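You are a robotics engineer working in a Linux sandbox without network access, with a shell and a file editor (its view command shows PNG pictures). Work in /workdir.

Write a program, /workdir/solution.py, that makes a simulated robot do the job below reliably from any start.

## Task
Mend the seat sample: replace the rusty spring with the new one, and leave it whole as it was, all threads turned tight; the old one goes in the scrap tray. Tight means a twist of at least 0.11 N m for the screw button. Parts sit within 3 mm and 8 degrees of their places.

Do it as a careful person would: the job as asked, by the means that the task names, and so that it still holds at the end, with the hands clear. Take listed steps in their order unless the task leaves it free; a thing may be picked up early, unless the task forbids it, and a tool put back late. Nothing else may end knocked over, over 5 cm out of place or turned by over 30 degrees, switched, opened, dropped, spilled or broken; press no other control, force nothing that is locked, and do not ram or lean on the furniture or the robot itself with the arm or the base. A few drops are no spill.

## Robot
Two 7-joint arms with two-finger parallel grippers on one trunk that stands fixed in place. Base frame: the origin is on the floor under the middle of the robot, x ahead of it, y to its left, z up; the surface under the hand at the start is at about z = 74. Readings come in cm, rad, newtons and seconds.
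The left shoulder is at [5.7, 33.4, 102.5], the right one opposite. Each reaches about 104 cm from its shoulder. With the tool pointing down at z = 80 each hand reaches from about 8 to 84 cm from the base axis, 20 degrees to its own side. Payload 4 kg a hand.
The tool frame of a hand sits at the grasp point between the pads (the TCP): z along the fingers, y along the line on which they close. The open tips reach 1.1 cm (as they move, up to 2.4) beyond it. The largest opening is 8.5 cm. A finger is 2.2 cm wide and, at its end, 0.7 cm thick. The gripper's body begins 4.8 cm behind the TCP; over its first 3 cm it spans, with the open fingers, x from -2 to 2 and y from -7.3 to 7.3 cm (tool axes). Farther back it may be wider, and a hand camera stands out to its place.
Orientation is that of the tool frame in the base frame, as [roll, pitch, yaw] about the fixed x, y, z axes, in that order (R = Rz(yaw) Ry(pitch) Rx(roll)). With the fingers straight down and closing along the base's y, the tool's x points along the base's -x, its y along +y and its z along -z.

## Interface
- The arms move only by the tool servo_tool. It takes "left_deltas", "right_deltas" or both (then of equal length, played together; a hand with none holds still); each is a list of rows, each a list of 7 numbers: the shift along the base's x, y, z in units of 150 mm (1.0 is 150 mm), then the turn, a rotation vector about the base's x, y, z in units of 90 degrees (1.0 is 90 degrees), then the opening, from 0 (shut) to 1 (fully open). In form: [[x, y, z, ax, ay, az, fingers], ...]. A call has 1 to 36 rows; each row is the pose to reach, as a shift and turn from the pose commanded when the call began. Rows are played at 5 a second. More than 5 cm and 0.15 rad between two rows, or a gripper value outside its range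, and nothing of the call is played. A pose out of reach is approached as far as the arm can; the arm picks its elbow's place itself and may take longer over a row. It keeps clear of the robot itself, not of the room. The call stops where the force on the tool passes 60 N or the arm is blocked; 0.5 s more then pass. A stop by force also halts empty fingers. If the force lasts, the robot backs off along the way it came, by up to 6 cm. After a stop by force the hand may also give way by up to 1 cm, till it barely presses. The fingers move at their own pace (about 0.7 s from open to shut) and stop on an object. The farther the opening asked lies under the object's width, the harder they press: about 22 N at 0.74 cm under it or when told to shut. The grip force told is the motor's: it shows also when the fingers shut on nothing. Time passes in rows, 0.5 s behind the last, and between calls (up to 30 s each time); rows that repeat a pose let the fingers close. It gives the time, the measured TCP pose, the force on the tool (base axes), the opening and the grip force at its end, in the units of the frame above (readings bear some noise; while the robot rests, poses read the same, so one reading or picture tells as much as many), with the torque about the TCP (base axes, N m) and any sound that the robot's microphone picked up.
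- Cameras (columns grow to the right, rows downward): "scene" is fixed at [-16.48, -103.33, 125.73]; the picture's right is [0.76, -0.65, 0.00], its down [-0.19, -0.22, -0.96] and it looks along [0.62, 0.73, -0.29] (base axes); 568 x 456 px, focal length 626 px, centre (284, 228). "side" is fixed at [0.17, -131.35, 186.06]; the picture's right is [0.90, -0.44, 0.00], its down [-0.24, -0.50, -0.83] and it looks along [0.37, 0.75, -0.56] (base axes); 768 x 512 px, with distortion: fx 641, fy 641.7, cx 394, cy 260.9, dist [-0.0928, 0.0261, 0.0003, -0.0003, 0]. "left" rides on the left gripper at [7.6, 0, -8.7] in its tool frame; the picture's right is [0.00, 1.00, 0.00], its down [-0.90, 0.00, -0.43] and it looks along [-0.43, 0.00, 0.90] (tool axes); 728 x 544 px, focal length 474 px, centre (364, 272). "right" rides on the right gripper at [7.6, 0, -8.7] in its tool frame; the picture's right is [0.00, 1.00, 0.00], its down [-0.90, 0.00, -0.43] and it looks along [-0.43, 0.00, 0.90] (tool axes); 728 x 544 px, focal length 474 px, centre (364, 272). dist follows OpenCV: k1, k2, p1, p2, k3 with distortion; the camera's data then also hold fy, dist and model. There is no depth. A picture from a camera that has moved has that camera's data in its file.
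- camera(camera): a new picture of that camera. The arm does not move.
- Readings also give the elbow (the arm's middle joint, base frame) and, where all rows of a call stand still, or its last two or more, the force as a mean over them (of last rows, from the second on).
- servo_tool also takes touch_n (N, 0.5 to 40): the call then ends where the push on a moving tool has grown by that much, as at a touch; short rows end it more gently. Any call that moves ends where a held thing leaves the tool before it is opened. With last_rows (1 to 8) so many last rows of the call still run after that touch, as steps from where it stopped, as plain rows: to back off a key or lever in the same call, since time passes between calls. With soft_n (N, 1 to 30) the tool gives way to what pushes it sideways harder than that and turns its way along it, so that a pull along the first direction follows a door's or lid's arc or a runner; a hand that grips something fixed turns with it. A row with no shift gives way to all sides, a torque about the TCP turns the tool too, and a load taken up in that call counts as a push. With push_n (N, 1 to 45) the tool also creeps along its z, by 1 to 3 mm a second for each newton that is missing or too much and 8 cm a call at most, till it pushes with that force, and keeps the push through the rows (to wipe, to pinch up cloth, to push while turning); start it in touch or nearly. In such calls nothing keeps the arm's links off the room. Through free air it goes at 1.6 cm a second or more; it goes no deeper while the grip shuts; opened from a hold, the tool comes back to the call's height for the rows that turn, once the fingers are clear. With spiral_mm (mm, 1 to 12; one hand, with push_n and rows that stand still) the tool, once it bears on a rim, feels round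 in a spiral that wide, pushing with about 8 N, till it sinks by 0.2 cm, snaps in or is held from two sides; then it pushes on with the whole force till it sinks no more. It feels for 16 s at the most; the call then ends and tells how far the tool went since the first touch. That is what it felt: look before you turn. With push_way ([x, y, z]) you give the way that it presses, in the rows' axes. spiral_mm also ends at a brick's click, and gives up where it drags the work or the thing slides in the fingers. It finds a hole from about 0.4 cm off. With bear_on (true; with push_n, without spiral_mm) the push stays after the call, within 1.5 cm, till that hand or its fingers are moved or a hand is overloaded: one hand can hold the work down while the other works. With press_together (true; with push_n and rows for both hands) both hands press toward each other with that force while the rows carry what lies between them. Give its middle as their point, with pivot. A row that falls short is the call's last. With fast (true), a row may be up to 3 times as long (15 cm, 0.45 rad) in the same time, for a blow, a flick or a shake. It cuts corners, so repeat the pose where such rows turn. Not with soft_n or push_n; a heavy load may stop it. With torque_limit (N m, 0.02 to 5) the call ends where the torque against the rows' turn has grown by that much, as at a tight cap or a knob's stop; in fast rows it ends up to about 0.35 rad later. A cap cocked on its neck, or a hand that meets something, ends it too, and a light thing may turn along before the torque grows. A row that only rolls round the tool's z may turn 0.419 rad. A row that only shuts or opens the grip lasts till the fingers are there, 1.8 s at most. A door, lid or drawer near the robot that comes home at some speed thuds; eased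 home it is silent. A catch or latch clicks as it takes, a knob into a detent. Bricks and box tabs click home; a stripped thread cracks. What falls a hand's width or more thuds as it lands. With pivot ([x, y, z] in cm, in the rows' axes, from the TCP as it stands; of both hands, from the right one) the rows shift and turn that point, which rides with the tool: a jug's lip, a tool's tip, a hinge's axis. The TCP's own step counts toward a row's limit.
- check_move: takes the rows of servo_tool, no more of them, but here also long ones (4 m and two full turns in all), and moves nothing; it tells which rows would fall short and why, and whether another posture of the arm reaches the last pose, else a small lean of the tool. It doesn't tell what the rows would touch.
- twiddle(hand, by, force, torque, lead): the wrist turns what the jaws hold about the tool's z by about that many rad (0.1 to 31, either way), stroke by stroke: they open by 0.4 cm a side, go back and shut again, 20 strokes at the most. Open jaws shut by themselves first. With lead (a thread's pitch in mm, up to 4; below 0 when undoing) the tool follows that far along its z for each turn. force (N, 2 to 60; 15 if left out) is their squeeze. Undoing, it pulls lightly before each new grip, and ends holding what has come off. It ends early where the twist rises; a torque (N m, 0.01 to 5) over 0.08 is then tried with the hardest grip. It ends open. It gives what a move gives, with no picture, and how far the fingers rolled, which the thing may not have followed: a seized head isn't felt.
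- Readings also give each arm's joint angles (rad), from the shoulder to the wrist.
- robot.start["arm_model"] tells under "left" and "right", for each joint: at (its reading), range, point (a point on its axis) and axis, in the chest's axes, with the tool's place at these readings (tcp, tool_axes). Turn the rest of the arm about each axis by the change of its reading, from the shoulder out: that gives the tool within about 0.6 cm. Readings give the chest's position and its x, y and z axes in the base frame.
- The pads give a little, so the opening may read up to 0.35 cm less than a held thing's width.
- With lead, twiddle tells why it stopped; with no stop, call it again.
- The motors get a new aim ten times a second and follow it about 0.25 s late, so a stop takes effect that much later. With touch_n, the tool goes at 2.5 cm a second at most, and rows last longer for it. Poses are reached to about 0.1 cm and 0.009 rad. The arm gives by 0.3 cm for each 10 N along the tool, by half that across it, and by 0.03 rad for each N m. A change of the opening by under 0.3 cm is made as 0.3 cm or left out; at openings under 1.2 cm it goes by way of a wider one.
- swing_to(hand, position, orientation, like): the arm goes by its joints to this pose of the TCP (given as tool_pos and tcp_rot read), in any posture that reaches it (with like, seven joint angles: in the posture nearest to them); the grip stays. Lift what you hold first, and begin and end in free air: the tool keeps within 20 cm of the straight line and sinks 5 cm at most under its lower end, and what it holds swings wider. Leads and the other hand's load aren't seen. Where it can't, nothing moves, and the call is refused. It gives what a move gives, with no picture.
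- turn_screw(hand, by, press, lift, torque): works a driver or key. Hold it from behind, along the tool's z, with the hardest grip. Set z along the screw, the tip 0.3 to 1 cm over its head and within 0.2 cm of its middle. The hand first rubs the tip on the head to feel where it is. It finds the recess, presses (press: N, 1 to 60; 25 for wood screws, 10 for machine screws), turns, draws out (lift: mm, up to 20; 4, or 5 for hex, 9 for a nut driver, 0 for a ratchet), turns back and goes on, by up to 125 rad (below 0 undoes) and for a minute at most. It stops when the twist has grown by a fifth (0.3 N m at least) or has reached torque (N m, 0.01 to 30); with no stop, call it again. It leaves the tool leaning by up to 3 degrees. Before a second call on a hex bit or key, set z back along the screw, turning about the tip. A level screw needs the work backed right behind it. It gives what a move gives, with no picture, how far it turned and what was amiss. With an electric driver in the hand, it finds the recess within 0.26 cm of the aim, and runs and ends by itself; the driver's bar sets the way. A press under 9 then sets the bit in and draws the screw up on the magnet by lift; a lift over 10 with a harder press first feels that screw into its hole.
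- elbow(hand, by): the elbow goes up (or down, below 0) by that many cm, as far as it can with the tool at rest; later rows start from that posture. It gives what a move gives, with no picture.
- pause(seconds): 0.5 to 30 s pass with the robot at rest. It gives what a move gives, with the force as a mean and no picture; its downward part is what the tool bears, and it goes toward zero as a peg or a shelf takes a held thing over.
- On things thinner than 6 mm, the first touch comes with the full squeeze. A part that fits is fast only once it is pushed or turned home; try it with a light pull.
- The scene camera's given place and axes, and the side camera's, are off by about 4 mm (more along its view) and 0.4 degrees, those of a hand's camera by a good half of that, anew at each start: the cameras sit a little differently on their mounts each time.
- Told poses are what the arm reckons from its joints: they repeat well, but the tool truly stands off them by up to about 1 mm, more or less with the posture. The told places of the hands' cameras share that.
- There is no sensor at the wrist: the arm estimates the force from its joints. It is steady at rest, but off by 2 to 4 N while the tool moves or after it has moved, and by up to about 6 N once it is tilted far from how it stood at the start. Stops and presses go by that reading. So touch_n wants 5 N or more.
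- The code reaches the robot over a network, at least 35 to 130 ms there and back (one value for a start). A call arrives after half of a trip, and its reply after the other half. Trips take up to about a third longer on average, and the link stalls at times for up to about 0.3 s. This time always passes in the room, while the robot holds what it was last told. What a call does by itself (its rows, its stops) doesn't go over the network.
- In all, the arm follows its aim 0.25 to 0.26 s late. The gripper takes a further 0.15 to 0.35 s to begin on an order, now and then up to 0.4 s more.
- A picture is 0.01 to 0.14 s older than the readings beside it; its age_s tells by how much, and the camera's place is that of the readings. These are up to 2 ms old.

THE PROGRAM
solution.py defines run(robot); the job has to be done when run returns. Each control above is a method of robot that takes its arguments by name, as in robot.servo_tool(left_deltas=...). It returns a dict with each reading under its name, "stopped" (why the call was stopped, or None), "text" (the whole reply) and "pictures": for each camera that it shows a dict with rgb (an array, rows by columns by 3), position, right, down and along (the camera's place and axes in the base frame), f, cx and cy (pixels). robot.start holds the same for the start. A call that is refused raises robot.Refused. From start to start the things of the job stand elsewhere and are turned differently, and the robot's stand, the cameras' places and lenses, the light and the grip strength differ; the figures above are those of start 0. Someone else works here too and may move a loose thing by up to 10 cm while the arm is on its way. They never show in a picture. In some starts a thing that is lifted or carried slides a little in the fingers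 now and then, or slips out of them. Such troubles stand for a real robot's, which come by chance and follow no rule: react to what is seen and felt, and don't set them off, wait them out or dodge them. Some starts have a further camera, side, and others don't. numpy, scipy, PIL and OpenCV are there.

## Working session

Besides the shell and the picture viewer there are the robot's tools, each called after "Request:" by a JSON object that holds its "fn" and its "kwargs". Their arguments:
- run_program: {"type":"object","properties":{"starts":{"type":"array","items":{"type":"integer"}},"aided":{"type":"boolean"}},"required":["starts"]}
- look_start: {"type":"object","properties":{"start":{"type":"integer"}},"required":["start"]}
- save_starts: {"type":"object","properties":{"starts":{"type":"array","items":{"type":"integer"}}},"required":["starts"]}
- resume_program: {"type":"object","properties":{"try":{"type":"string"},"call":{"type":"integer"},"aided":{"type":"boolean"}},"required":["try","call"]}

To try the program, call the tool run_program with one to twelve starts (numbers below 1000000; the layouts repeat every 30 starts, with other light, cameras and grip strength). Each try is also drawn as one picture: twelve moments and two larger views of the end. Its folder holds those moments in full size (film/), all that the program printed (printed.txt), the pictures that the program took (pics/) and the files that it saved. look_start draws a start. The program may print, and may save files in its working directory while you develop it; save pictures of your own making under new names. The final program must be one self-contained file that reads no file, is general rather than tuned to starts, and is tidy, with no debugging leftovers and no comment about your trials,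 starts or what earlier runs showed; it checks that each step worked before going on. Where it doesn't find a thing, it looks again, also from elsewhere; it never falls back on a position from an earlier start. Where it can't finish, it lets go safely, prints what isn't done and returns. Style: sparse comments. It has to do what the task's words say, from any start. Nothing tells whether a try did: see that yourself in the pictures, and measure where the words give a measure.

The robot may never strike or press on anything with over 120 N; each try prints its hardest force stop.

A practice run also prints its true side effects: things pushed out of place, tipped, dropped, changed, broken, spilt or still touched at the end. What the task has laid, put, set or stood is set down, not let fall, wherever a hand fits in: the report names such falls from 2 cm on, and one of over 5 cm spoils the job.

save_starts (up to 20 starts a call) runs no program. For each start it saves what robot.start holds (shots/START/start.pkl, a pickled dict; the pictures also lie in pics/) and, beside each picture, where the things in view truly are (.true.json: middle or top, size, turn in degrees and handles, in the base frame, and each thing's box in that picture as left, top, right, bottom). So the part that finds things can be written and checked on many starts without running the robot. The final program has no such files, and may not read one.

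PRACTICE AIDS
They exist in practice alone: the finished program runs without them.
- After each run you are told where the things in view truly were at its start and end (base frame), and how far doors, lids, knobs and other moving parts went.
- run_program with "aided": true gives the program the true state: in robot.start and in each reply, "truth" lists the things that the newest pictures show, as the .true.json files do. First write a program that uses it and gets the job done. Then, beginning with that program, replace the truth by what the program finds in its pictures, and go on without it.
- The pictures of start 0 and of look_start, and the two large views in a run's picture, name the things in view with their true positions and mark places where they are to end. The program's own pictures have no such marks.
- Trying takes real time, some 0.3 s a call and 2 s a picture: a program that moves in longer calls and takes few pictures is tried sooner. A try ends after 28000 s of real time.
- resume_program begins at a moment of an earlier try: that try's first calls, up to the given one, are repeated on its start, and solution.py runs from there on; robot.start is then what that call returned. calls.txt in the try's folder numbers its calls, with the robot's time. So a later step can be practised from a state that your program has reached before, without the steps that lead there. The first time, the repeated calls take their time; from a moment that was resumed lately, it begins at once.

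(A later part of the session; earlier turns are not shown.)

```bash
cd /workdir; ls; ls dev; wc src/*.py
```

```text
dev
pics
runs
shots
solution.py
src
start0
build.py
col.py
e1.py
e2.py
e3.py
e4.py
e5.py
e6.py
e7.py
e8.py
e9.py
ed.py
lg.sh
lib0.py
mock.py
mont.py
off.py
raw.sh
sl.sh
summ.py
wrap.py
x1.py
x2.py
zoom.py
   90   324  2415 src/a_geom.py
  177  1052  8402 src/b_see.py
  160   903  6800 src/c_parts.py
  107   545  4692 src/d_map.py
  236  1184 10570 src/e_arm.py
  614  3003 28167 src/f_job.py
 1384  7011 61046 total
```

```bash
cd /workdir; cat src/e_arm.py
```

```text
class Setback(Exception):
    """A step went wrong; it may work when it is tried again."""


ARM_SPAN, HAND_LENGTH, WRIST_RANGE = 72.7, 31.0, 2.8
FULLY_OPEN, GUARD = 8.5, 12.0


class Arm:
    def __init__(self, robot, name, readings):
        self.robot, self.name, self.readings = robot, name, readings
        self.side = 1 if name == "left" else -1
        chest = Pose(readings["chest position"], np.transpose(readings["chest axes"]))
        self.shoulder = chest(readings["arm_model"][name]["point"][1])
        self.opening = min(self.width, FULLY_OPEN)
        self.mount, self.wood = None, None
        self.load, self.hold = None, None
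        self.aim = self.pose

    def read(self, key):
        return self.readings[f"{self.name}_{key}"]

    @property
    def width(self):
        return self.read("gripper_width")

    @property
    def pose(self):
        return Pose(self.read("tool_pos"), Rotation.from_euler("xyz", self.read("tcp_rot")).as_matrix())

    @property
    def heading(self):
        """The tool's heading, counted so that it does not wrap within the wrist's range."""
        rough = self.bearing(self.pose.p) - self.side * self.read("joint angles")[6]
        return rough + wrap(self.pose.heading - rough)

    def bearing(self, p):
        return np.arctan2(p[..., 1] - self.shoulder[1], p[..., 0] - self.shoulder[0])

    def slack(self, p):
        """How much reach is left with the tool pointing down at p."""
        return ARM_SPAN - np.linalg.norm(p + HAND_LENGTH * UP - self.shoulder, axis=-1)

    def reaches(self, p, heading):
        return (self.slack(p) > 0) & (np.abs(wrap(heading - self.bearing(p))) < WRIST_RANGE)

    def drawn_in(self, p):
        """The nearest point at the same height that the tool can reach."""
        out = (p - self.shoulder) * (1, 1, 0)
        most = np.sqrt(ARM_SPAN ** 2 - (p[2] + HAND_LENGTH - self.shoulder[2]) ** 2)
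        return p - out * max(0, 1 - most / np.linalg.norm(out))

    def lowered(self, p):
        """The highest point at or under p that the tool can reach."""
        out = min(np.linalg.norm((p - self.shoulder)[:2]), ARM_SPAN)
        most = self.shoulder[2] - HAND_LENGTH + np.sqrt(ARM_SPAN ** 2 - out ** 2)
        return np.r_[p[:2], min(p[2], most)]

    def call(self, control, **arguments):
        reply = getattr(self.robot, control)(**arguments)
        self.readings.update(reply)
        if control == "twiddle":
            self.aim = self.pose
        return reply

    def track_aim(self, shift, vector, stopped):
        """Keeps the commanded pose, which is steadier than the measured one but must not drift from it."""
        aim, now = Pose(self.aim.p + shift, turn(vector) @ self.aim.R), self.pose
        offset, lean = now.p - aim.p, turn_vector(now.R @ aim.R.T)
        share = 1.0 if stopped or np.linalg.norm(offset) > 0.25 or np.linalg.norm(lean) > 0.02 else 0.3
        self.aim = Pose(aim.p + share * offset, turn(share * lean) @ aim.R)

    def play(self, steps, **options):
        """Plays (shift, turn vector) pairs from the pose now commanded. True if it ran to the end."""
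        rows = [[*map(float, np.r_[np.divide(shift, 15), np.divide(vector, np.pi / 2)]), self.opening / FULLY_OPEN]
                for shift, vector in steps]
        reply = self.call("servo_tool", **{f"{self.name}_deltas": rows}, **options)
        self.track_aim(*steps[-1], reply["stopped"])
        if self.load and self.read("gripper_force") < 0.3 and self.width < self.opening + 0.04:
            self.lose_load()
        return not reply["stopped"]

    def lose_load(self):
        part, self.load = self.load, None
        raise Setback(f"the {part.name} is not in the hand")

    def follow(self, poses, **options):
        return self.play([(pose.p - self.aim.p, turn_vector(pose.R @ self.aim.R.T)) for pose in poses], **options)

    def shift(self, shift, **options):
        return self.play([(shift, np.zeros(3))], **options)

    def swivel(self):
        """The elbow's angle and distance outward from the upright plane through shoulder and wrist."""
        to_wrist = self.pose((0, 0, -HAND_LENGTH)) - self.shoulder
        across = np.cross(UP, to_wrist) / np.linalg.norm(to_wrist[:2])
        top = np.cross(to_wrist, across) / np.linalg.norm(to_wrist)
        elbow = self.read("elbow") - self.shoulder
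        return self.side * np.arctan2(elbow @ across, elbow @ top), self.side * elbow @ across

    def free_roll(self, way):
        """The elbow swings along with a roll; this much roll keeps it from swinging out into the room."""
        return 2 * np.pi if self.side * way > 0 else max(1.1, 1.1 - 5 * self.swivel()[0])

    def mind_elbow(self, inward=np.pi):
        angle, distance = self.swivel()
        if distance > 3 or angle < -inward:
            self.call("elbow", hand=self.name, by=30)

    def twist(self, angle, rise=0.0, **options):
        """Rolls about the upright and rises meanwhile. True if it ran to the end."""
        left = 1.0
        while left * abs(angle) > 0.01:
            share = min(left, self.free_roll(angle) / abs(angle))
            count = int(share * abs(angle) / 0.41) + 1
            if not self.play([(rise * t * UP, angle * t * UP) for t in share * ramp(count)], **options):
                return False
            left -= share
            self.mind_elbow()
        return True

    def go(self, goal, step=3.5, heading=None, **options):
        """Moves in a straight line, turning to the given heading if any. True if it got there."""
        start, first = self.aim, self.heading + wrap(self.aim.heading - self.heading)
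        sweep = wrap(goal.heading - first) if heading is None else heading - first
        lean = turn_vector(start.R.T @ turn(-sweep * UP) @ goal.R)
        count = 1 + int(max(np.linalg.norm(goal.p - start.p) / step, (abs(sweep) + np.linalg.norm(lean)) / 0.125))
        poses = [Pose(start.p + t * (goal.p - start.p), turn(t * sweep * UP) @ start.R @ turn(t * lean))
                 for t in ramp(count)]
        while poses:
            rows = int(min(36, count * min(2.8, self.free_roll(sweep)) / max(abs(sweep), 0.01)))
            if not self.follow(poses[:rows], **options):
                return False
            poses = poses[rows:]
            if heading is not None:
                self.mind_elbow(inward=0.6)
        return True

    def reach(self, goal, **options):
        """Like go, for moves that must not meet anything."""
        if not (self.go(goal, **options) or self.go(goal, **options)):
            raise Setback(f"the {self.name} hand met something on its way")

    def keep_elbow_up(self, outward=3.0, inward=12.0):
        bearing = self.bearing(self.pose.p)
        aside = self.side * (self.read("elbow") - self.shoulder) @ (-np.sin(bearing), np.cos(bearing), 0)
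        if not -inward < aside < outward:
            self.call("elbow", hand=self.name, by=30)

    def rise(self, height):
        here = self.pose
        if here.p[2] < height - 0.5:
            above = np.r_[here.p[:2], height]
            for p in (self.lowered(above), self.drawn_in(above)):
                if p[2] > self.pose.p[2] + 0.3:
                    self.reach(Pose(p, here.R))

    def travel(self, goal, height):
        """Goes up to the height, across, and down to the goal."""
        heading = self.bearing(goal.p) + np.clip(wrap(goal.heading - self.bearing(goal.p)), -2.9, 2.9)
        if np.linalg.norm((goal.p - self.pose.p)[:2]) < 0.6 and abs(heading - self.heading) < 0.03:
            return self.reach(goal)
        goal = Pose(goal.p, turn((heading - goal.heading) * UP) @ goal.R)
        above = np.r_[goal.p[:2], max(height, goal.p[2])]
        self.rise(height)
        self.reach(Pose(self.drawn_in(above), goal.R), heading=heading)
        for p in (self.lowered(above), goal.p):
            if self.pose.p[2] > p[2] + 0.3 and self.slack(p) > -0.1:
                self.reach(Pose(p, goal.R))

    def fingers(self, opening):
        if abs(opening - self.opening) > 0.05:
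            self.opening = opening
            self.shift(np.zeros(3))

    def let_go(self, opening):
        self.load = None
        self.fingers(opening)

    def take(self, part, grip):
        """Shuts the fingers on the part; grip is the tool's pose in the part's frame."""
        self.load = part
        self.hold = (grip if isinstance(part, Pad) else pointing_down(grip.p, 0.0)).inverse()
        self.fingers(part.tight)
        if isinstance(part, Pad):
            self.call("pause", seconds=0.5)
            self.shift(np.zeros(3))

    def look(self, past_load=True):
        reply = self.call("camera", camera=self.name)
        picture = reply["pictures"][self.name]
        if self.mount is None:
            axes = np.transpose([picture[key] for key in ("right", "down", "along")])
            self.mount = self.pose.inverse() * Pose(picture["position"], axes)
            self.wood = table_colour(picture["rgb"])
        view = View(picture, self.pose, self.width, self.mount, self.wood)
        if self.load and past_load:
            view.hide((self.pose * self.hold)(self.load.solid))
        return view

    def see_hold(self):
        """Sees how the load sits in the fingers now. Returns the view, or None if that stays unclear."""
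        view, part = self.look(past_load=False), self.load
        best = part.fit_held(view, view.tool * self.hold, self.width)
        for slip in part.slips():
            if best.match > 0.72:
                break
            best = max(best, part.fit_held(view, view.tool * self.hold * slip, self.width), key=lambda f: f.match)
        if best.match > 0.45:
            self.hold = view.tool.inverse() * best.pose
            return view

    def check_hold(self):
        view = self.see_hold()
        if not view:
            raise Setback(f"the {self.load.name} does not sit right in the hand")
        return view

    def tool_for(self, pose):
        """The tool pose that puts the load at this pose."""
        return pose * self.hold.inverse()

    def tool_over(self, pose):
        """Like tool_for, but higher by as much as the fingers would stand out below the load."""
        tool = self.tool_for(pose)
        return tool + max(0.0, pose.p[2] + 0.08 - tool(hand_points(self.width))[:, 2].min()) * UP

    def tug(self):
        """Pulls lightly upward and back. True if what the fingers grip held fast."""
        before = self.pose.p[2]
        self.shift(0.3 * UP)
        fast = self.pose.p[2] - before < 0.17
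        self.shift(-0.3 * UP)
        return fast
```

```bash
cd /workdir; cat src/f_job.py
```

```text
CRUISE, PEEK, STRIDE, TRIES = 25.5, 10.0, 0.9, 6
PAST_SHOULDER = ROD_SHOULDER - 0.45
# Places to look from: arm, shift from the sample along the base's x and y, height over the table, heading.
LOOKOUTS = [(0, -4, 14, 33, 1.57), (0, -15, -4, 36, 1.57), (0, -16, 20, 36, 2.6), (0, -3, 22, 31, -1.57),
            (1, -16, -24, 36, -2.6), (1, -6, -18, 32, -1.57)]


def wiggle(count):
    """Steps from 0 to 1, each with a small shift that over time covers the square from -1 to 1."""
    for k, t in enumerate(ramp(count)):
        yield t, min(1.0, 8 * (1 - t)) * np.sin(k * np.array([0.43, 1.26, 0.77]))


def circling(pose, drop, radius, count):
    """Poses that sink while they circle, to find a way past an edge."""
    return [pose + (*min(1.0, 6 * (1 - t)) * radius * np.array([np.cos(k), np.sin(k)]), -drop * t)
            for k, t in enumerate(ramp(count))]


def hole_heights(pose):
    return pose(box((ROD_AT, -ROD_AT), (0,), (0,)))[:, 2]


def stages(start, end):
    return list(np.linspace(start, end, 1 + int(np.ceil(abs(end - start) / STRIDE)))[1:])


class Job:
    def __init__(self, robot):
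        readings = dict(robot.start)
        self.arms = self.left, self.right = Arm(robot, "left", readings), Arm(robot, "right", readings)
        self.table = Table()
        self.pads = [Pad("felt pad", "grey", 12.2, 1.2), Pad("firm foam pad", "blue", 13.4, 1.8),
                     Pad("soft foam pad", "pink", 15.2, 1.6), Pad("cover pad", "yellow", 16.8, 1.8, 0.56)]
        self.buttons = [Button("right button", -1), Button("left button", 1)]
        self.rusty, self.spring = Spring("rusty spring", "rust"), Spring("new spring", "grey")
        self.tray = Tray()
        self.parts = self.pads + self.buttons + [self.rusty, self.spring, self.tray]
        self.fitted = self.pads + self.buttons + [self.rusty]
        self.sample, self.slot, self.stack = None, None, None

    def steps(self):
        steps = [("look the job over", self.survey, ())]
        steps += [(f"take off the {part.name}", self.remove_button, (part,)) for part in self.buttons]
        steps += [(f"take off the {part.name}", self.remove_pad, (part,)) for part in self.pads[::-1]]
        steps += [("scrap the rusty spring", self.scrap_rusty, ()), ("fit the new spring", self.fit_spring, ())]
        steps += [(f"put back the {part.name}", self.fit_pad, (part,)) for part in self.pads]
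        steps += [(f"screw on the {part.name}", self.fit_button, (part,)) for part in self.buttons[::-1]]
        return steps

    def work(self):
        steps = self.steps()
        while steps and self.persist(*steps[0]):
            steps.pop(0)
        self.withdraw()
        if steps:
            print("Not done:", "; ".join(title for title, _, _ in steps))

    def persist(self, title, step, arguments):
        for _ in range(TRIES):
            try:
                self.free_hands()
                step(*arguments)
                return True
            except (Setback, self.left.robot.Refused) as trouble:
                print(f"Trying to {title}: {trouble}")
        return False

    # Getting about

    def height(self, over_table):
        return self.table.top + over_table

    def travel(self, arm, goal):
        for other in self.arms:
            if other is not arm:
                self.rest(other)
        arm.travel(goal, self.height(CRUISE))

    def rest(self, arm):
        place = arm.shoulder + (30, -arm.side, 8)
        if np.linalg.norm(arm.pose.p - place) > 3:
            heading = np.clip(arm.heading, -2.6, 2.6)
            arm.travel(pointing_down(place, heading), self.height(CRUISE))

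    def parking(self, arm, part):
        if isinstance(part, Pad):
            return self.stack + (COVER_TOP - part.level - part.height) * UP
        reserved = [self.stack(box((-15, 15), (-4, 4), (0, 7)))]
        return self.free_spot(arm, part, arm.pose.p, reserved)

    def free_hands(self):
        for arm in self.arms:
            part = arm.load
            if part in self.fitted:
                pose = arm.pose * arm.hold
                if not isinstance(part, Pad):
                    self.settle(arm, pose)
                elif hole_heights(pose).max() < self.height(ROD_SHOULDER - 0.3):
                    self.settle(arm, self.sample + part.level * UP)
                else:
                    self.draw_off(part)
            if arm.load:
                self.set_down(arm, self.parking(arm, part))

    def withdraw(self):
        for step in (self.free_hands, self.free_hands, lambda: self.rest(self.left), lambda: self.rest(self.right)):
            try:
                step()
            except (Setback, self.left.robot.Refused) as trouble:
                print(f"Withdrawing: {trouble}")

    # Looking

    def calibrate(self, arm):
        arm.fingers(FULLY_OPEN)
        arm.mind_elbow(inward=0.3)
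        for shift in (-3 * UP, (-5, 0, 6), (0, 4 * arm.side, 0)):
            correction = find_mount(arm.look())
            if correction:
                arm.mount = correction * arm.mount
                return arm.look()
            arm.reach(arm.pose + shift)
        raise Setback(f"the {arm.name} camera does not show the fingers clearly")

    def lookouts(self, centre):
        for k, x, y, z, heading in LOOKOUTS:
            arm = self.arms[k]
            self.travel(arm, pointing_down(arm.drawn_in(np.r_[centre[:2] + (x, y), self.height(z)]), heading))
            view = arm.look()
            self.table.carve(view)
            yield view

    def taken(self, part, pose):
        """Whether a look-alike that is accounted for stands at this pose."""
        others = [p.pose.p for p in self.parts if p is not part and p.pose and type(p) is type(part) is Button]
        if part is self.spring:
            others = [self.sample((x, 0, 0)) for x in SLOTS if x != self.slot]
            if (np.abs(self.sample.inverse()(pose.p)) < (19, 6, 1)).all():
                return True
        return any(np.linalg.norm((pose.p - p)[:2]) < 2 for p in others)

    def recognise(self, views, part, levels=(0.0,), sink=HELD):
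        """Finds the part where it was thought to be or else anywhere at these levels over the table."""
        def starts():
            if part.pose:
                yield part.pose
            for level in levels:
                yield from likely_places(views, part, self.height(level))

        best = None
        for start in starts():
            if isinstance(part, Pad) and np.cos(start.heading - (part.pose.heading if part.pose else np.pi / 2)) < 0:
                start = start * upright((0, 0, 0), np.pi)
            found = part.fit_resting(views, start, sink)
            if found.sure > (best.sure if best else part.least_match) and found.seen > 0.4 \
                    and not self.taken(part, found.pose):
                best = found
                if best.sure > 0.8:
                    break
        if best:
            part.pose = best.pose
        return best is not None

    def search(self, part, levels=(0.0,), sink=HELD):
        centre = self.sample.p if self.sample else np.array([60.0, 10.0])
        if not any(self.recognise([view], part, levels, sink) for view in self.lookouts(centre)):
            raise Setback(f"the {part.name} is nowhere to be seen")

    def top_pad(self):
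        return ([None] + [pad for pad in self.pads if pad in self.fitted])[-1]

    def place_sample(self, pose):
        self.sample = upright(np.r_[pose.p[:2], self.table.top], pose.heading)
        for part in self.fitted:
            if isinstance(part, Pad):
                part.pose = self.sample + part.level * UP
            elif isinstance(part, Button):
                part.pose = self.sample * Pose((part.end * ROD_AT, 0, COVER_TOP))
            elif self.slot is not None:
                part.pose = self.sample * Pose((self.slot, 0, SLAT_TOP))

    def search_top(self, pad, sink):
        try:
            self.search(pad, (pad.level,), sink)
        except Setback:
            if not any(button in self.fitted for button in self.buttons):
                self.fitted.remove(pad)
                pad.pose = None
            raise

    def hangs(self, view, pad):
        """Whether the pad is stuck on the rods above its seat; if so, its pose is noted."""
        if any(button in self.fitted for button in self.buttons):
            return False
        best = Fit(None)
        for level in np.arange(pad.level, ROD_TOP + 1, 1.5):
            found = pad.fit_resting([view], self.sample + level * UP, sink=0.7, pitch=0.06)
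            best = max(best, found, key=lambda f: f.sure)
            if best.sure > 0.8:
                break
        if best.sure > 0.6 and hole_heights(best.pose).max() > self.height(pad.level + 0.6):
            pad.pose = best.pose
            return True
        return False

    def inspect(self, sink=HELD):
        """Looks along the sample from above and finds it anew, by its rods if they are bare."""
        pad = self.top_pad()
        for _ in range(3):
            before = self.sample
            self.travel(self.left, before * pointing_down((6.5, 0, 31.5), 0.0))
            view = self.left.look()
            if pad:
                if not (self.hangs(view, pad) or self.recognise([view], pad, (pad.level,), sink)):
                    self.search_top(pad, sink)
                outline = pad.pose
            else:
                blocks = fit([view], before, block_model, (1, 1, 0.05, HELD, HELD, 0.05, HELD), (30, 15, 8, 4, 3))
                if blocks.match < 0.4:
                    raise Setback("the edge blocks are not where they were")
                outline = blocks.pose
            self.place_sample(outline)
            if np.linalg.norm(self.sample.p - before.p) < 1.5:
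                break
        if not any(button in self.fitted for button in self.buttons):
            self.sight_rods()
        if pad:
            pad.pose = outline
        return view

    def sight_rods(self):
        """Places the sample by a close look at each of its bare rods."""
        arm, feet = self.left, []
        arm.fingers(max(arm.opening, self.pads[0].wide))
        for end in (1, -1):
            tool = self.sample * pointing_down((end * (ROD_AT - 4.2), 0, ROD_TOP + 1.4), 0.0)
            arm.reach(Pose(arm.drawn_in(tool.p), tool.R))
            guess = self.sample((end * ROD_AT, 0, 0))
            foot = find_rod(arm.look(), guess)
            feet.append(guess if foot is None else foot)
        self.place_sample(upright(feet[0], np.arctan2(*(feet[0] - feet[1])[1::-1])) * Pose((-ROD_AT, 0, 0)))

    def survey(self):
        views = [self.calibrate(arm) for arm in self.arms]
        cover = self.pads[-1]
        if not self.recognise(views, cover, (cover.level,), sink=0.5):
            self.search(cover, (cover.level,), sink=0.5)
        self.table.top = cover.pose.p[2] - cover.level
        self.place_sample(cover.pose)
        views.append(self.inspect(sink=0.5))
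        self.table.top = cover.pose.p[2] - cover.level
        self.place_sample(cover.pose)
        for view in views:
            self.table.carve(view)
        for part in (self.spring, self.tray):
            if not any(self.recognise([view], part) for view in views):
                self.search(part)
        for points in (self.sample(BOARD), self.spring.pose(self.spring.solid), self.tray.pose(self.tray.solid)):
            self.table.forget(points)
        self.feel_table()
        self.stack = self.free_spot(self.left, cover, self.sample.p)

    def feel_table(self):
        """Touches a bare spot with the shut fingers to learn the table's height."""
        arm = self.left
        spot = self.free_spot(arm, self.buttons[1], self.sample.p)
        arm.fingers(0.0)
        self.travel(arm, spot * pointing_down((0, 0, finger_reach(0) + 2.5), 0.0))
        arm.go(arm.pose + -4 * UP, step=0.15, touch_n=6)
        felt = arm.pose.p[2] - finger_reach(0)
        arm.reach(arm.pose + 6 * UP)
        arm.fingers(FULLY_OPEN)
        if abs(felt - self.table.top) > 1.2:
            raise Setback("the table was not felt where it was seen")
        for part in self.parts:
            part.pose = part.pose and part.pose + (felt - self.table.top) * UP
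        self.table.top = felt
        self.place_sample(self.sample)

    # Planning

    def room(self, without, reserved=()):
        fixed = [BOARD, SLAT] + BLOCKS + [ROD + (x, 0, 0) for x in (ROD_AT, -ROD_AT)]
        fixed += [self.spring.solid + (x, 0, SLAT_TOP) for x in SLOTS if x != self.slot]
        loose = [part.pose(part.solid) for part in self.parts if part.pose and part is not without]
        return self.table.room([self.sample(solid) for solid in fixed] + loose + list(reserved))

    def free_spot(self, arm, part, near, reserved=()):
        """A place on the table, close to near, with room for the part and for the hand."""
        room = self.room(part, reserved)
        places = CELLS[::2, ::2][room.to_clutter[::2, ::2] > 2]
        places = np.c_[places, np.full(len(places), self.table.top)]
        if isinstance(part, Pad):
            headings = self.sample.heading - np.radians(np.arange(-15, 106, 15))
            rim = box(np.linspace(-14.8, 14.8, 15), (-2.75, 2.75), (0,))
        else:
            headings, rim = np.radians(np.arange(-150, 181, 30)), lathe([(0, part.solid[:, 0].max())], 12)
        best, best_score = None, -np.inf
        for heading in headings:
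            laid = upright((0, 0, 0), heading)
            tool = laid * pointing_down(part.grip, 0.0)
            gap = room.on_table(places[:, None] + laid(rim))
            hand = room.around(places[:, None] + tool(hand_points(part.wide)))
            score = (2 * np.sqrt(np.clip(gap, 0, 5)) + 1.5 * np.minimum(hand, 2.5) - 0.2 * abs(heading - arm.heading)
                     - 0.04 * np.linalg.norm((places - near)[:, :2], axis=1))
            score[(gap < 0.7) | (hand < 0.7) | ~arm.reaches(places + tool.p + 1.5 * PEEK * UP, heading)] = -np.inf
            if len(score) and score.max() > best_score:
                best, best_score = laid + places[np.argmax(score)], score.max()
        if best is None:
            raise Setback(f"there is no room to put the {part.name} down")
        return best

    def in_row(self, pose):
        return (np.abs(self.sample.inverse()(pose.p) - SLAT_TOP * UP) < (10, 1, 1.5)).all()

    def best_grip(self, arm, part, pose):
        """The grip on the part at this pose that leaves the hand the most room."""
        room, points = self.room(part), hand_points(part.wide)
        if self.in_row(pose):
            return pose.inverse() * pointing_down(pose(part.grip), self.sample.heading)
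        scores = {}
        for grip in part.grips():
            tool = pose * grip
            if arm.reaches(tool.p, tool.heading):
                heading = arm.bearing(tool.p) + wrap(tool.heading - arm.bearing(tool.p))
                scores[grip] = min(room.around(tool(points)), 2.5) - 0.2 * abs(heading - arm.heading)
        if not scores:
            raise Setback(f"the {part.name} is out of reach")
        return max(scores, key=scores.get)

    def arm_for(self, button):
        return max(self.arms, key=lambda arm: arm.slack(self.sample((button.end * ROD_AT, 0, CRUISE))))

    # Handling

    def locate(self, arm, part):
        """Looks at the part from close above, wherever it is now. Returns the grip to take it with."""
        for _ in range(4):
            if part.pose:
                before = part.pose
                grip = self.best_grip(arm, part, before)
                self.travel(arm, before * (grip + part.peek))
                if self.recognise([arm.look()], part, {0.0, before.p[2] - self.table.top}):
                    if np.linalg.norm(part.pose.p - before.p) < 1.5:
                        return grip
                    continue
            self.search(part)
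        raise Setback(f"the {part.name} does not stay put")

    def grasp(self, arm, part, grip):
        arm.fingers(part.wide)
        self.travel(arm, part.pose * grip + (part.height + 1.0) * UP)
        arm.reach(part.pose * grip, step=0.5, touch_n=GUARD)
        found = part.fit_between(arm.look())
        if found.match < 0.4 or np.linalg.norm((found.pose * grip).p - arm.pose.p) > 0.7:
            raise Setback(f"the {part.name} is not between the fingers")
        part.pose = found.pose
        arm.go(part.pose * grip)
        arm.take(part, grip)

    def fetch(self, arm, part):
        self.grasp(arm, part, self.locate(arm, part))
        self.lift(arm)

    def lift(self, arm):
        part = arm.load
        if part in self.fitted:
            self.fitted.remove(part)
        arm.reach(arm.aim + 2 * UP, step=0.5, touch_n=GUARD)

    def set_down(self, arm, goal, hover=2.0):
        part = arm.load
        self.travel(arm, arm.tool_over(goal) + hover * UP)
        arm.see_hold()
        self.settle(arm, goal)
        arm.rise(arm.pose.p[2] + PEEK)
        if isinstance(part, Pad):
            arm.reach(goal * (part.grips()[0] + part.peek))
        if not self.recognise([arm.look()], part, ()) or np.linalg.norm(part.pose.p - goal.p) > 1.5:
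            raise Setback(f"the {part.name} is not where it was put")

    def settle(self, arm, pose):
        """Lowers the load until it rests at the pose, lets go and draws back."""
        part, tool = arm.load, arm.tool_over(pose)
        if arm.pose.p[2] > tool.p[2] + 0.6:
            arm.go(tool + 0.4 * UP, step=0.5, touch_n=GUARD)
        arm.go(tool + -0.1 * UP, step=0.15, touch_n=6)
        arm.let_go(part.wide)
        part.pose = pose
        arm.reach(arm.aim + (part.height + 1.0) * UP)

    # Buttons

    def beside_rod(self, button):
        return self.sample * pointing_down((button.end * ROD_AT, 4.0, CRUISE), -np.pi / 2)

    def sight_rod(self, view, button):
        """Where the button's rod stands, as this camera sees it."""
        cover = self.pads[-1]
        found = cover.fit_resting([view], cover.pose)
        if found.sure < 0.5:
            raise Setback("the sample is not where it was")
        return upright(np.r_[found.pose.p[:2], self.table.top], found.pose.heading)((button.end * ROD_AT, 0, 0))

    def regrip(self, arm, button, rod, turns_left, way):
        """Lets go of the button, rolls back for a full stroke the given way and takes it again."""
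        arm.let_go(button.wide)
        arm.twist(arm.bearing(rod) - way * WRIST_RANGE - arm.heading)
        foot = rod + (COVER_TOP + PITCH * np.clip(turns_left, 0, THREAD_TURNS)) * UP
        arm.go(pointing_down(foot + button.grip, arm.heading))
        arm.take(button, pointing_down(button.grip, 0.0))

    def unscrew(self, arm, button):
        self.travel(arm, self.beside_rod(button))
        rod = self.sight_rod(arm.look(), button)
        grip = pointing_down(rod + COVER_TOP * UP + button.grip, arm.bearing(rod) - WRIST_RANGE)
        arm.fingers(button.wide)
        self.travel(arm, grip + 2.5 * UP)
        arm.reach(grip, step=0.5, touch_n=GUARD)
        turns, stroke = 0.0, WRIST_RANGE / np.pi
        for _ in range(12):
            self.regrip(arm, button, rod, turns, 1)
            arm.twist(2 * WRIST_RANGE, PITCH * np.clip(THREAD_TURNS - turns, 0, stroke))
            turns += stroke
            if not arm.tug():
                return self.lift(arm)
        arm.let_go(button.wide)
        raise Setback(f"the {button.name} does not come off")

    def remove_button(self, button):
        arm = self.arm_for(button)
        if button in self.fitted:
            self.unscrew(arm, button)
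        else:
            self.fetch(arm, button)
        self.set_down(arm, self.parking(arm, button))

    def start_thread(self, arm, button):
        """Sets the button on its rod and turns it till the thread holds. Returns the rod and the turns made."""
        for attempt in range(4):
            self.travel(arm, self.beside_rod(button))
            view = arm.check_hold()
            if arm.hold.tilt > 0.04 or abs(arm.hold.p[0]) > 0.2:
                raise Setback(f"the {button.name} has shifted in the fingers")
            rough = self.sight_rod(view, button)
            rod = find_rod(view, rough)
            rod = rough if rod is None else rod
            seat = upright(rod + (COVER_TOP + PITCH * THREAD_TURNS) * UP, arm.heading)
            arm.reach(arm.tool_for(seat + 1.2 * UP))
            arm.reach(arm.tool_for(seat + 0.4 * UP))
            arm.follow([arm.tool_for(pose) for pose in circling(seat + 0.3 * UP, 0.45, 0.05 * (attempt + 1), 12)])
            if attempt:
                arm.twist(arm.bearing(rod) + WRIST_RANGE - arm.heading)
            angle = arm.bearing(rod) - WRIST_RANGE - arm.heading
            arm.twist(angle, PITCH * angle / (2 * np.pi))
            arm.shift(0.12 * UP)
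            if arm.tug():
                return rod, -angle / (2 * np.pi)
        raise Setback(f"the {button.name} does not take the thread")

    def fit_button(self, button):
        arm = self.arm_for(button)
        self.fetch(arm, button)
        rod, turns = self.start_thread(arm, button)
        self.fitted.append(button)
        for _ in range(12):
            self.regrip(arm, button, rod, THREAD_TURNS - turns, -1)
            before, sink = arm.heading, PITCH * np.clip(THREAD_TURNS - turns, 0, WRIST_RANGE / np.pi)
            ran_on = arm.twist(-2 * WRIST_RANGE, -sink, torque_limit=0.4)
            turns += (before - arm.heading) / (2 * np.pi)
            if turns > THREAD_TURNS + (0.8 if ran_on else -0.5):
                break
        arm.let_go(button.wide)
        arm.twist(arm.bearing(rod) + arm.side * 1.5 - arm.heading)
        arm.go(pointing_down(rod + COVER_TOP * UP + button.grip, arm.heading))
        tight = any(arm.call("twiddle", hand=arm.name, by=6.0, force=25, torque=0.45, lead=1.0)["stopped"]
                    for _ in range(3))
        arm.opening = arm.width
        arm.fingers(button.wide + 0.5)
        arm.rise(self.height(CRUISE))
        self.place_sample(self.sample)
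        if not tight:
            raise Setback(f"the {button.name} does not come tight")

    # Pads

    def ease(self, level, size, count):
        """Brings the held pad level and onto the line of the rods at this height, wiggling it on the way."""
        arm, poses = self.left, []
        start = hole_heights(arm.pose * arm.hold) - self.table.top
        for t, (x, y, sway) in wiggle(count):
            near, far = start + t * (level - start)
            pose = self.sample * upright((size * x, size * y, (near + far) / 2), 0.04 * size * sway)
            poses.append(arm.tool_for(pose * Pose(R=turn((0, (far - near) / (2 * ROD_AT), 0)))))
        arm.follow(poses, touch_n=GUARD)
        arm.see_hold()
        return hole_heights(arm.pose * arm.hold) - self.table.top

    def slide(self, levels):
        """Takes the held pad along the rods from level to level, and works it free where an end lags."""
        arm, pad = self.left, self.left.load
        for level in levels:
            way = np.sign(self.height(level) - hole_heights(arm.pose * arm.hold).mean())
            narrows = way < 0 and level == PAST_SHOULDER
            for size, count in [(0.1, 36), (0.12, 36), (0.14, 36), (0.1, 36)] if narrows else \
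                    [(0.0, 3), (0.07, 18), (0.12, 30), (0.2, 36)]:
                if (way * (level - self.ease(level, size, count)) < 0.27).all():
                    break
                slip = way * (arm.hold(pad.pinch)[2] - (pad.grip - pad.pinch)[2])
                if slip > (0.5 if way > 0 else 1.1) or arm.hold.tilt > 0.25:
                    raise Setback(f"the {pad.name} sticks on the rods and slips in the fingers")
            else:
                raise Setback(f"the {pad.name} sticks on the rods")

    def draw_off(self, pad):
        """Lifts the pad off the rods' tips, levelling it first."""
        for level in (ROD_SHOULDER + 0.4, ROD_TOP + 0.5):
            if hole_heights(self.left.pose * self.left.hold).min() < self.height(level):
                self.ease(level, 0.05, 8)
        self.lift(self.left)

    def grasp_on_rods(self, pad):
        self.inspect()
        self.grasp(self.left, pad, pad.grips()[0])
        return pad.pose.p[2] - self.table.top

    def remove_pad(self, pad):
        if pad in self.fitted:
            self.slide(stages(self.grasp_on_rods(pad), ROD_TOP + 0.5))
            self.lift(self.left)
        else:
            self.fetch(self.left, pad)
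        self.set_down(self.left, self.parking(self.left, pad))

    def thread_pad(self, pad):
        """Brings the held pad's holes over the rods' tips and works it down past their shoulders."""
        arm = self.left
        self.travel(arm, arm.tool_for(self.sample + (ROD_TOP + 2.0) * UP))
        arm.check_hold()
        arm.reach(arm.tool_for(self.sample + (ROD_TOP + 0.6) * UP))
        arm.reach(arm.tool_for(self.sample + (ROD_TOP + 0.3) * UP))
        self.fitted.append(pad)
        self.slide([ROD_TOP - 0.5, ROD_SHOULDER + 0.15, PAST_SHOULDER, PAST_SHOULDER - 0.5])
        return PAST_SHOULDER - 0.5

    def fit_pad(self, pad):
        if pad in self.fitted:
            level = self.grasp_on_rods(pad)
        else:
            self.fetch(self.left, pad)
            level = self.thread_pad(pad)
        lowest = pad.level + self.left.tool_over(self.sample).p[2] - self.left.tool_for(self.sample).p[2]
        self.slide(stages(level, lowest + 0.3) if level > lowest + 0.6 else [])
        self.settle(self.left, self.sample + pad.level * UP)
        self.inspect()
        if hole_heights(pad.pose).max() > self.height(pad.level + 0.3):
            raise Setback(f"the {pad.name} has not gone all the way down")

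    # Springs

    def find_rusty(self):
        view = self.inspect()
        tops = [self.sample(box((x - 1, x, x + 1), (-1, 0, 1), (SLAT_TOP + self.rusty.height,))) for x in SLOTS]
        rust = sample(view.mask("rust"), view.project(np.array(tops))).mean(1)
        if rust.max() < 0.4:
            raise Setback("none of the springs looks rusty")
        self.slot = SLOTS[np.argmax(rust)]
        self.place_sample(self.sample)

    def scrap_rusty(self):
        arm = self.left
        if self.slot is None:
            self.find_rusty()
        self.fetch(arm, self.rusty)
        for _ in range(3):
            before = self.tray.pose
            grip = self.best_grip(arm, self.rusty, before + 2.5 * UP)
            peek = before * grip * Pose((-4, 0, -PEEK - 3))
            self.travel(arm, Pose(arm.drawn_in(peek.p), peek.R))
            if not self.recognise([arm.look()], self.tray):
                self.search(self.tray)
            if np.linalg.norm(self.tray.pose.p - before.p) < 2:
                break
        self.set_down(arm, upright(self.tray.pose((0, 0, self.tray.floor)), (before * grip).heading), hover=3.5)

    def fit_spring(self):
        arm, spring = self.left, self.spring
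        self.fetch(arm, spring)
        seat = self.sample * Pose((self.slot, 0, SLAT_TOP))
        seat = upright(seat.p, (seat * self.best_grip(arm, spring, seat)).heading)
        self.travel(arm, arm.tool_for(seat + (spring.height + 1) * UP))
        arm.check_hold()
        if arm.hold.tilt > 0.1 or abs(arm.hold.p[0]) > 0.6:
            raise Setback("the new spring has shifted in the fingers")
        for radius in (0.05, 0.15, 0.25, 0.35):
            arm.reach(arm.tool_for(seat + (PEG_TOP - SLAT_TOP + 0.5) * UP), step=0.5, touch_n=GUARD)
            arm.follow([arm.tool_for(pose) for pose in circling(seat + 1.1 * UP, 0.5, radius, 14)], touch_n=GUARD)
            arm.go(arm.tool_for(seat + -0.1 * UP), step=0.15, touch_n=6)
            arm.check_hold()
            if (arm.pose * arm.hold).p[2] < seat.p[2] + 0.4:
                break
        else:
            raise Setback("the new spring does not go onto its peg")
        self.settle(arm, seat)
        found = spring.fit_resting([self.inspect()], seat)
        if found.match < 0.5 or np.linalg.norm(found.pose.p - self.sample((self.slot, 0, SLAT_TOP))) > 0.3:
            raise Setback("the new spring is not on its peg")
        self.fitted.append(spring)


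def run(robot):
    Job(robot).work()
```

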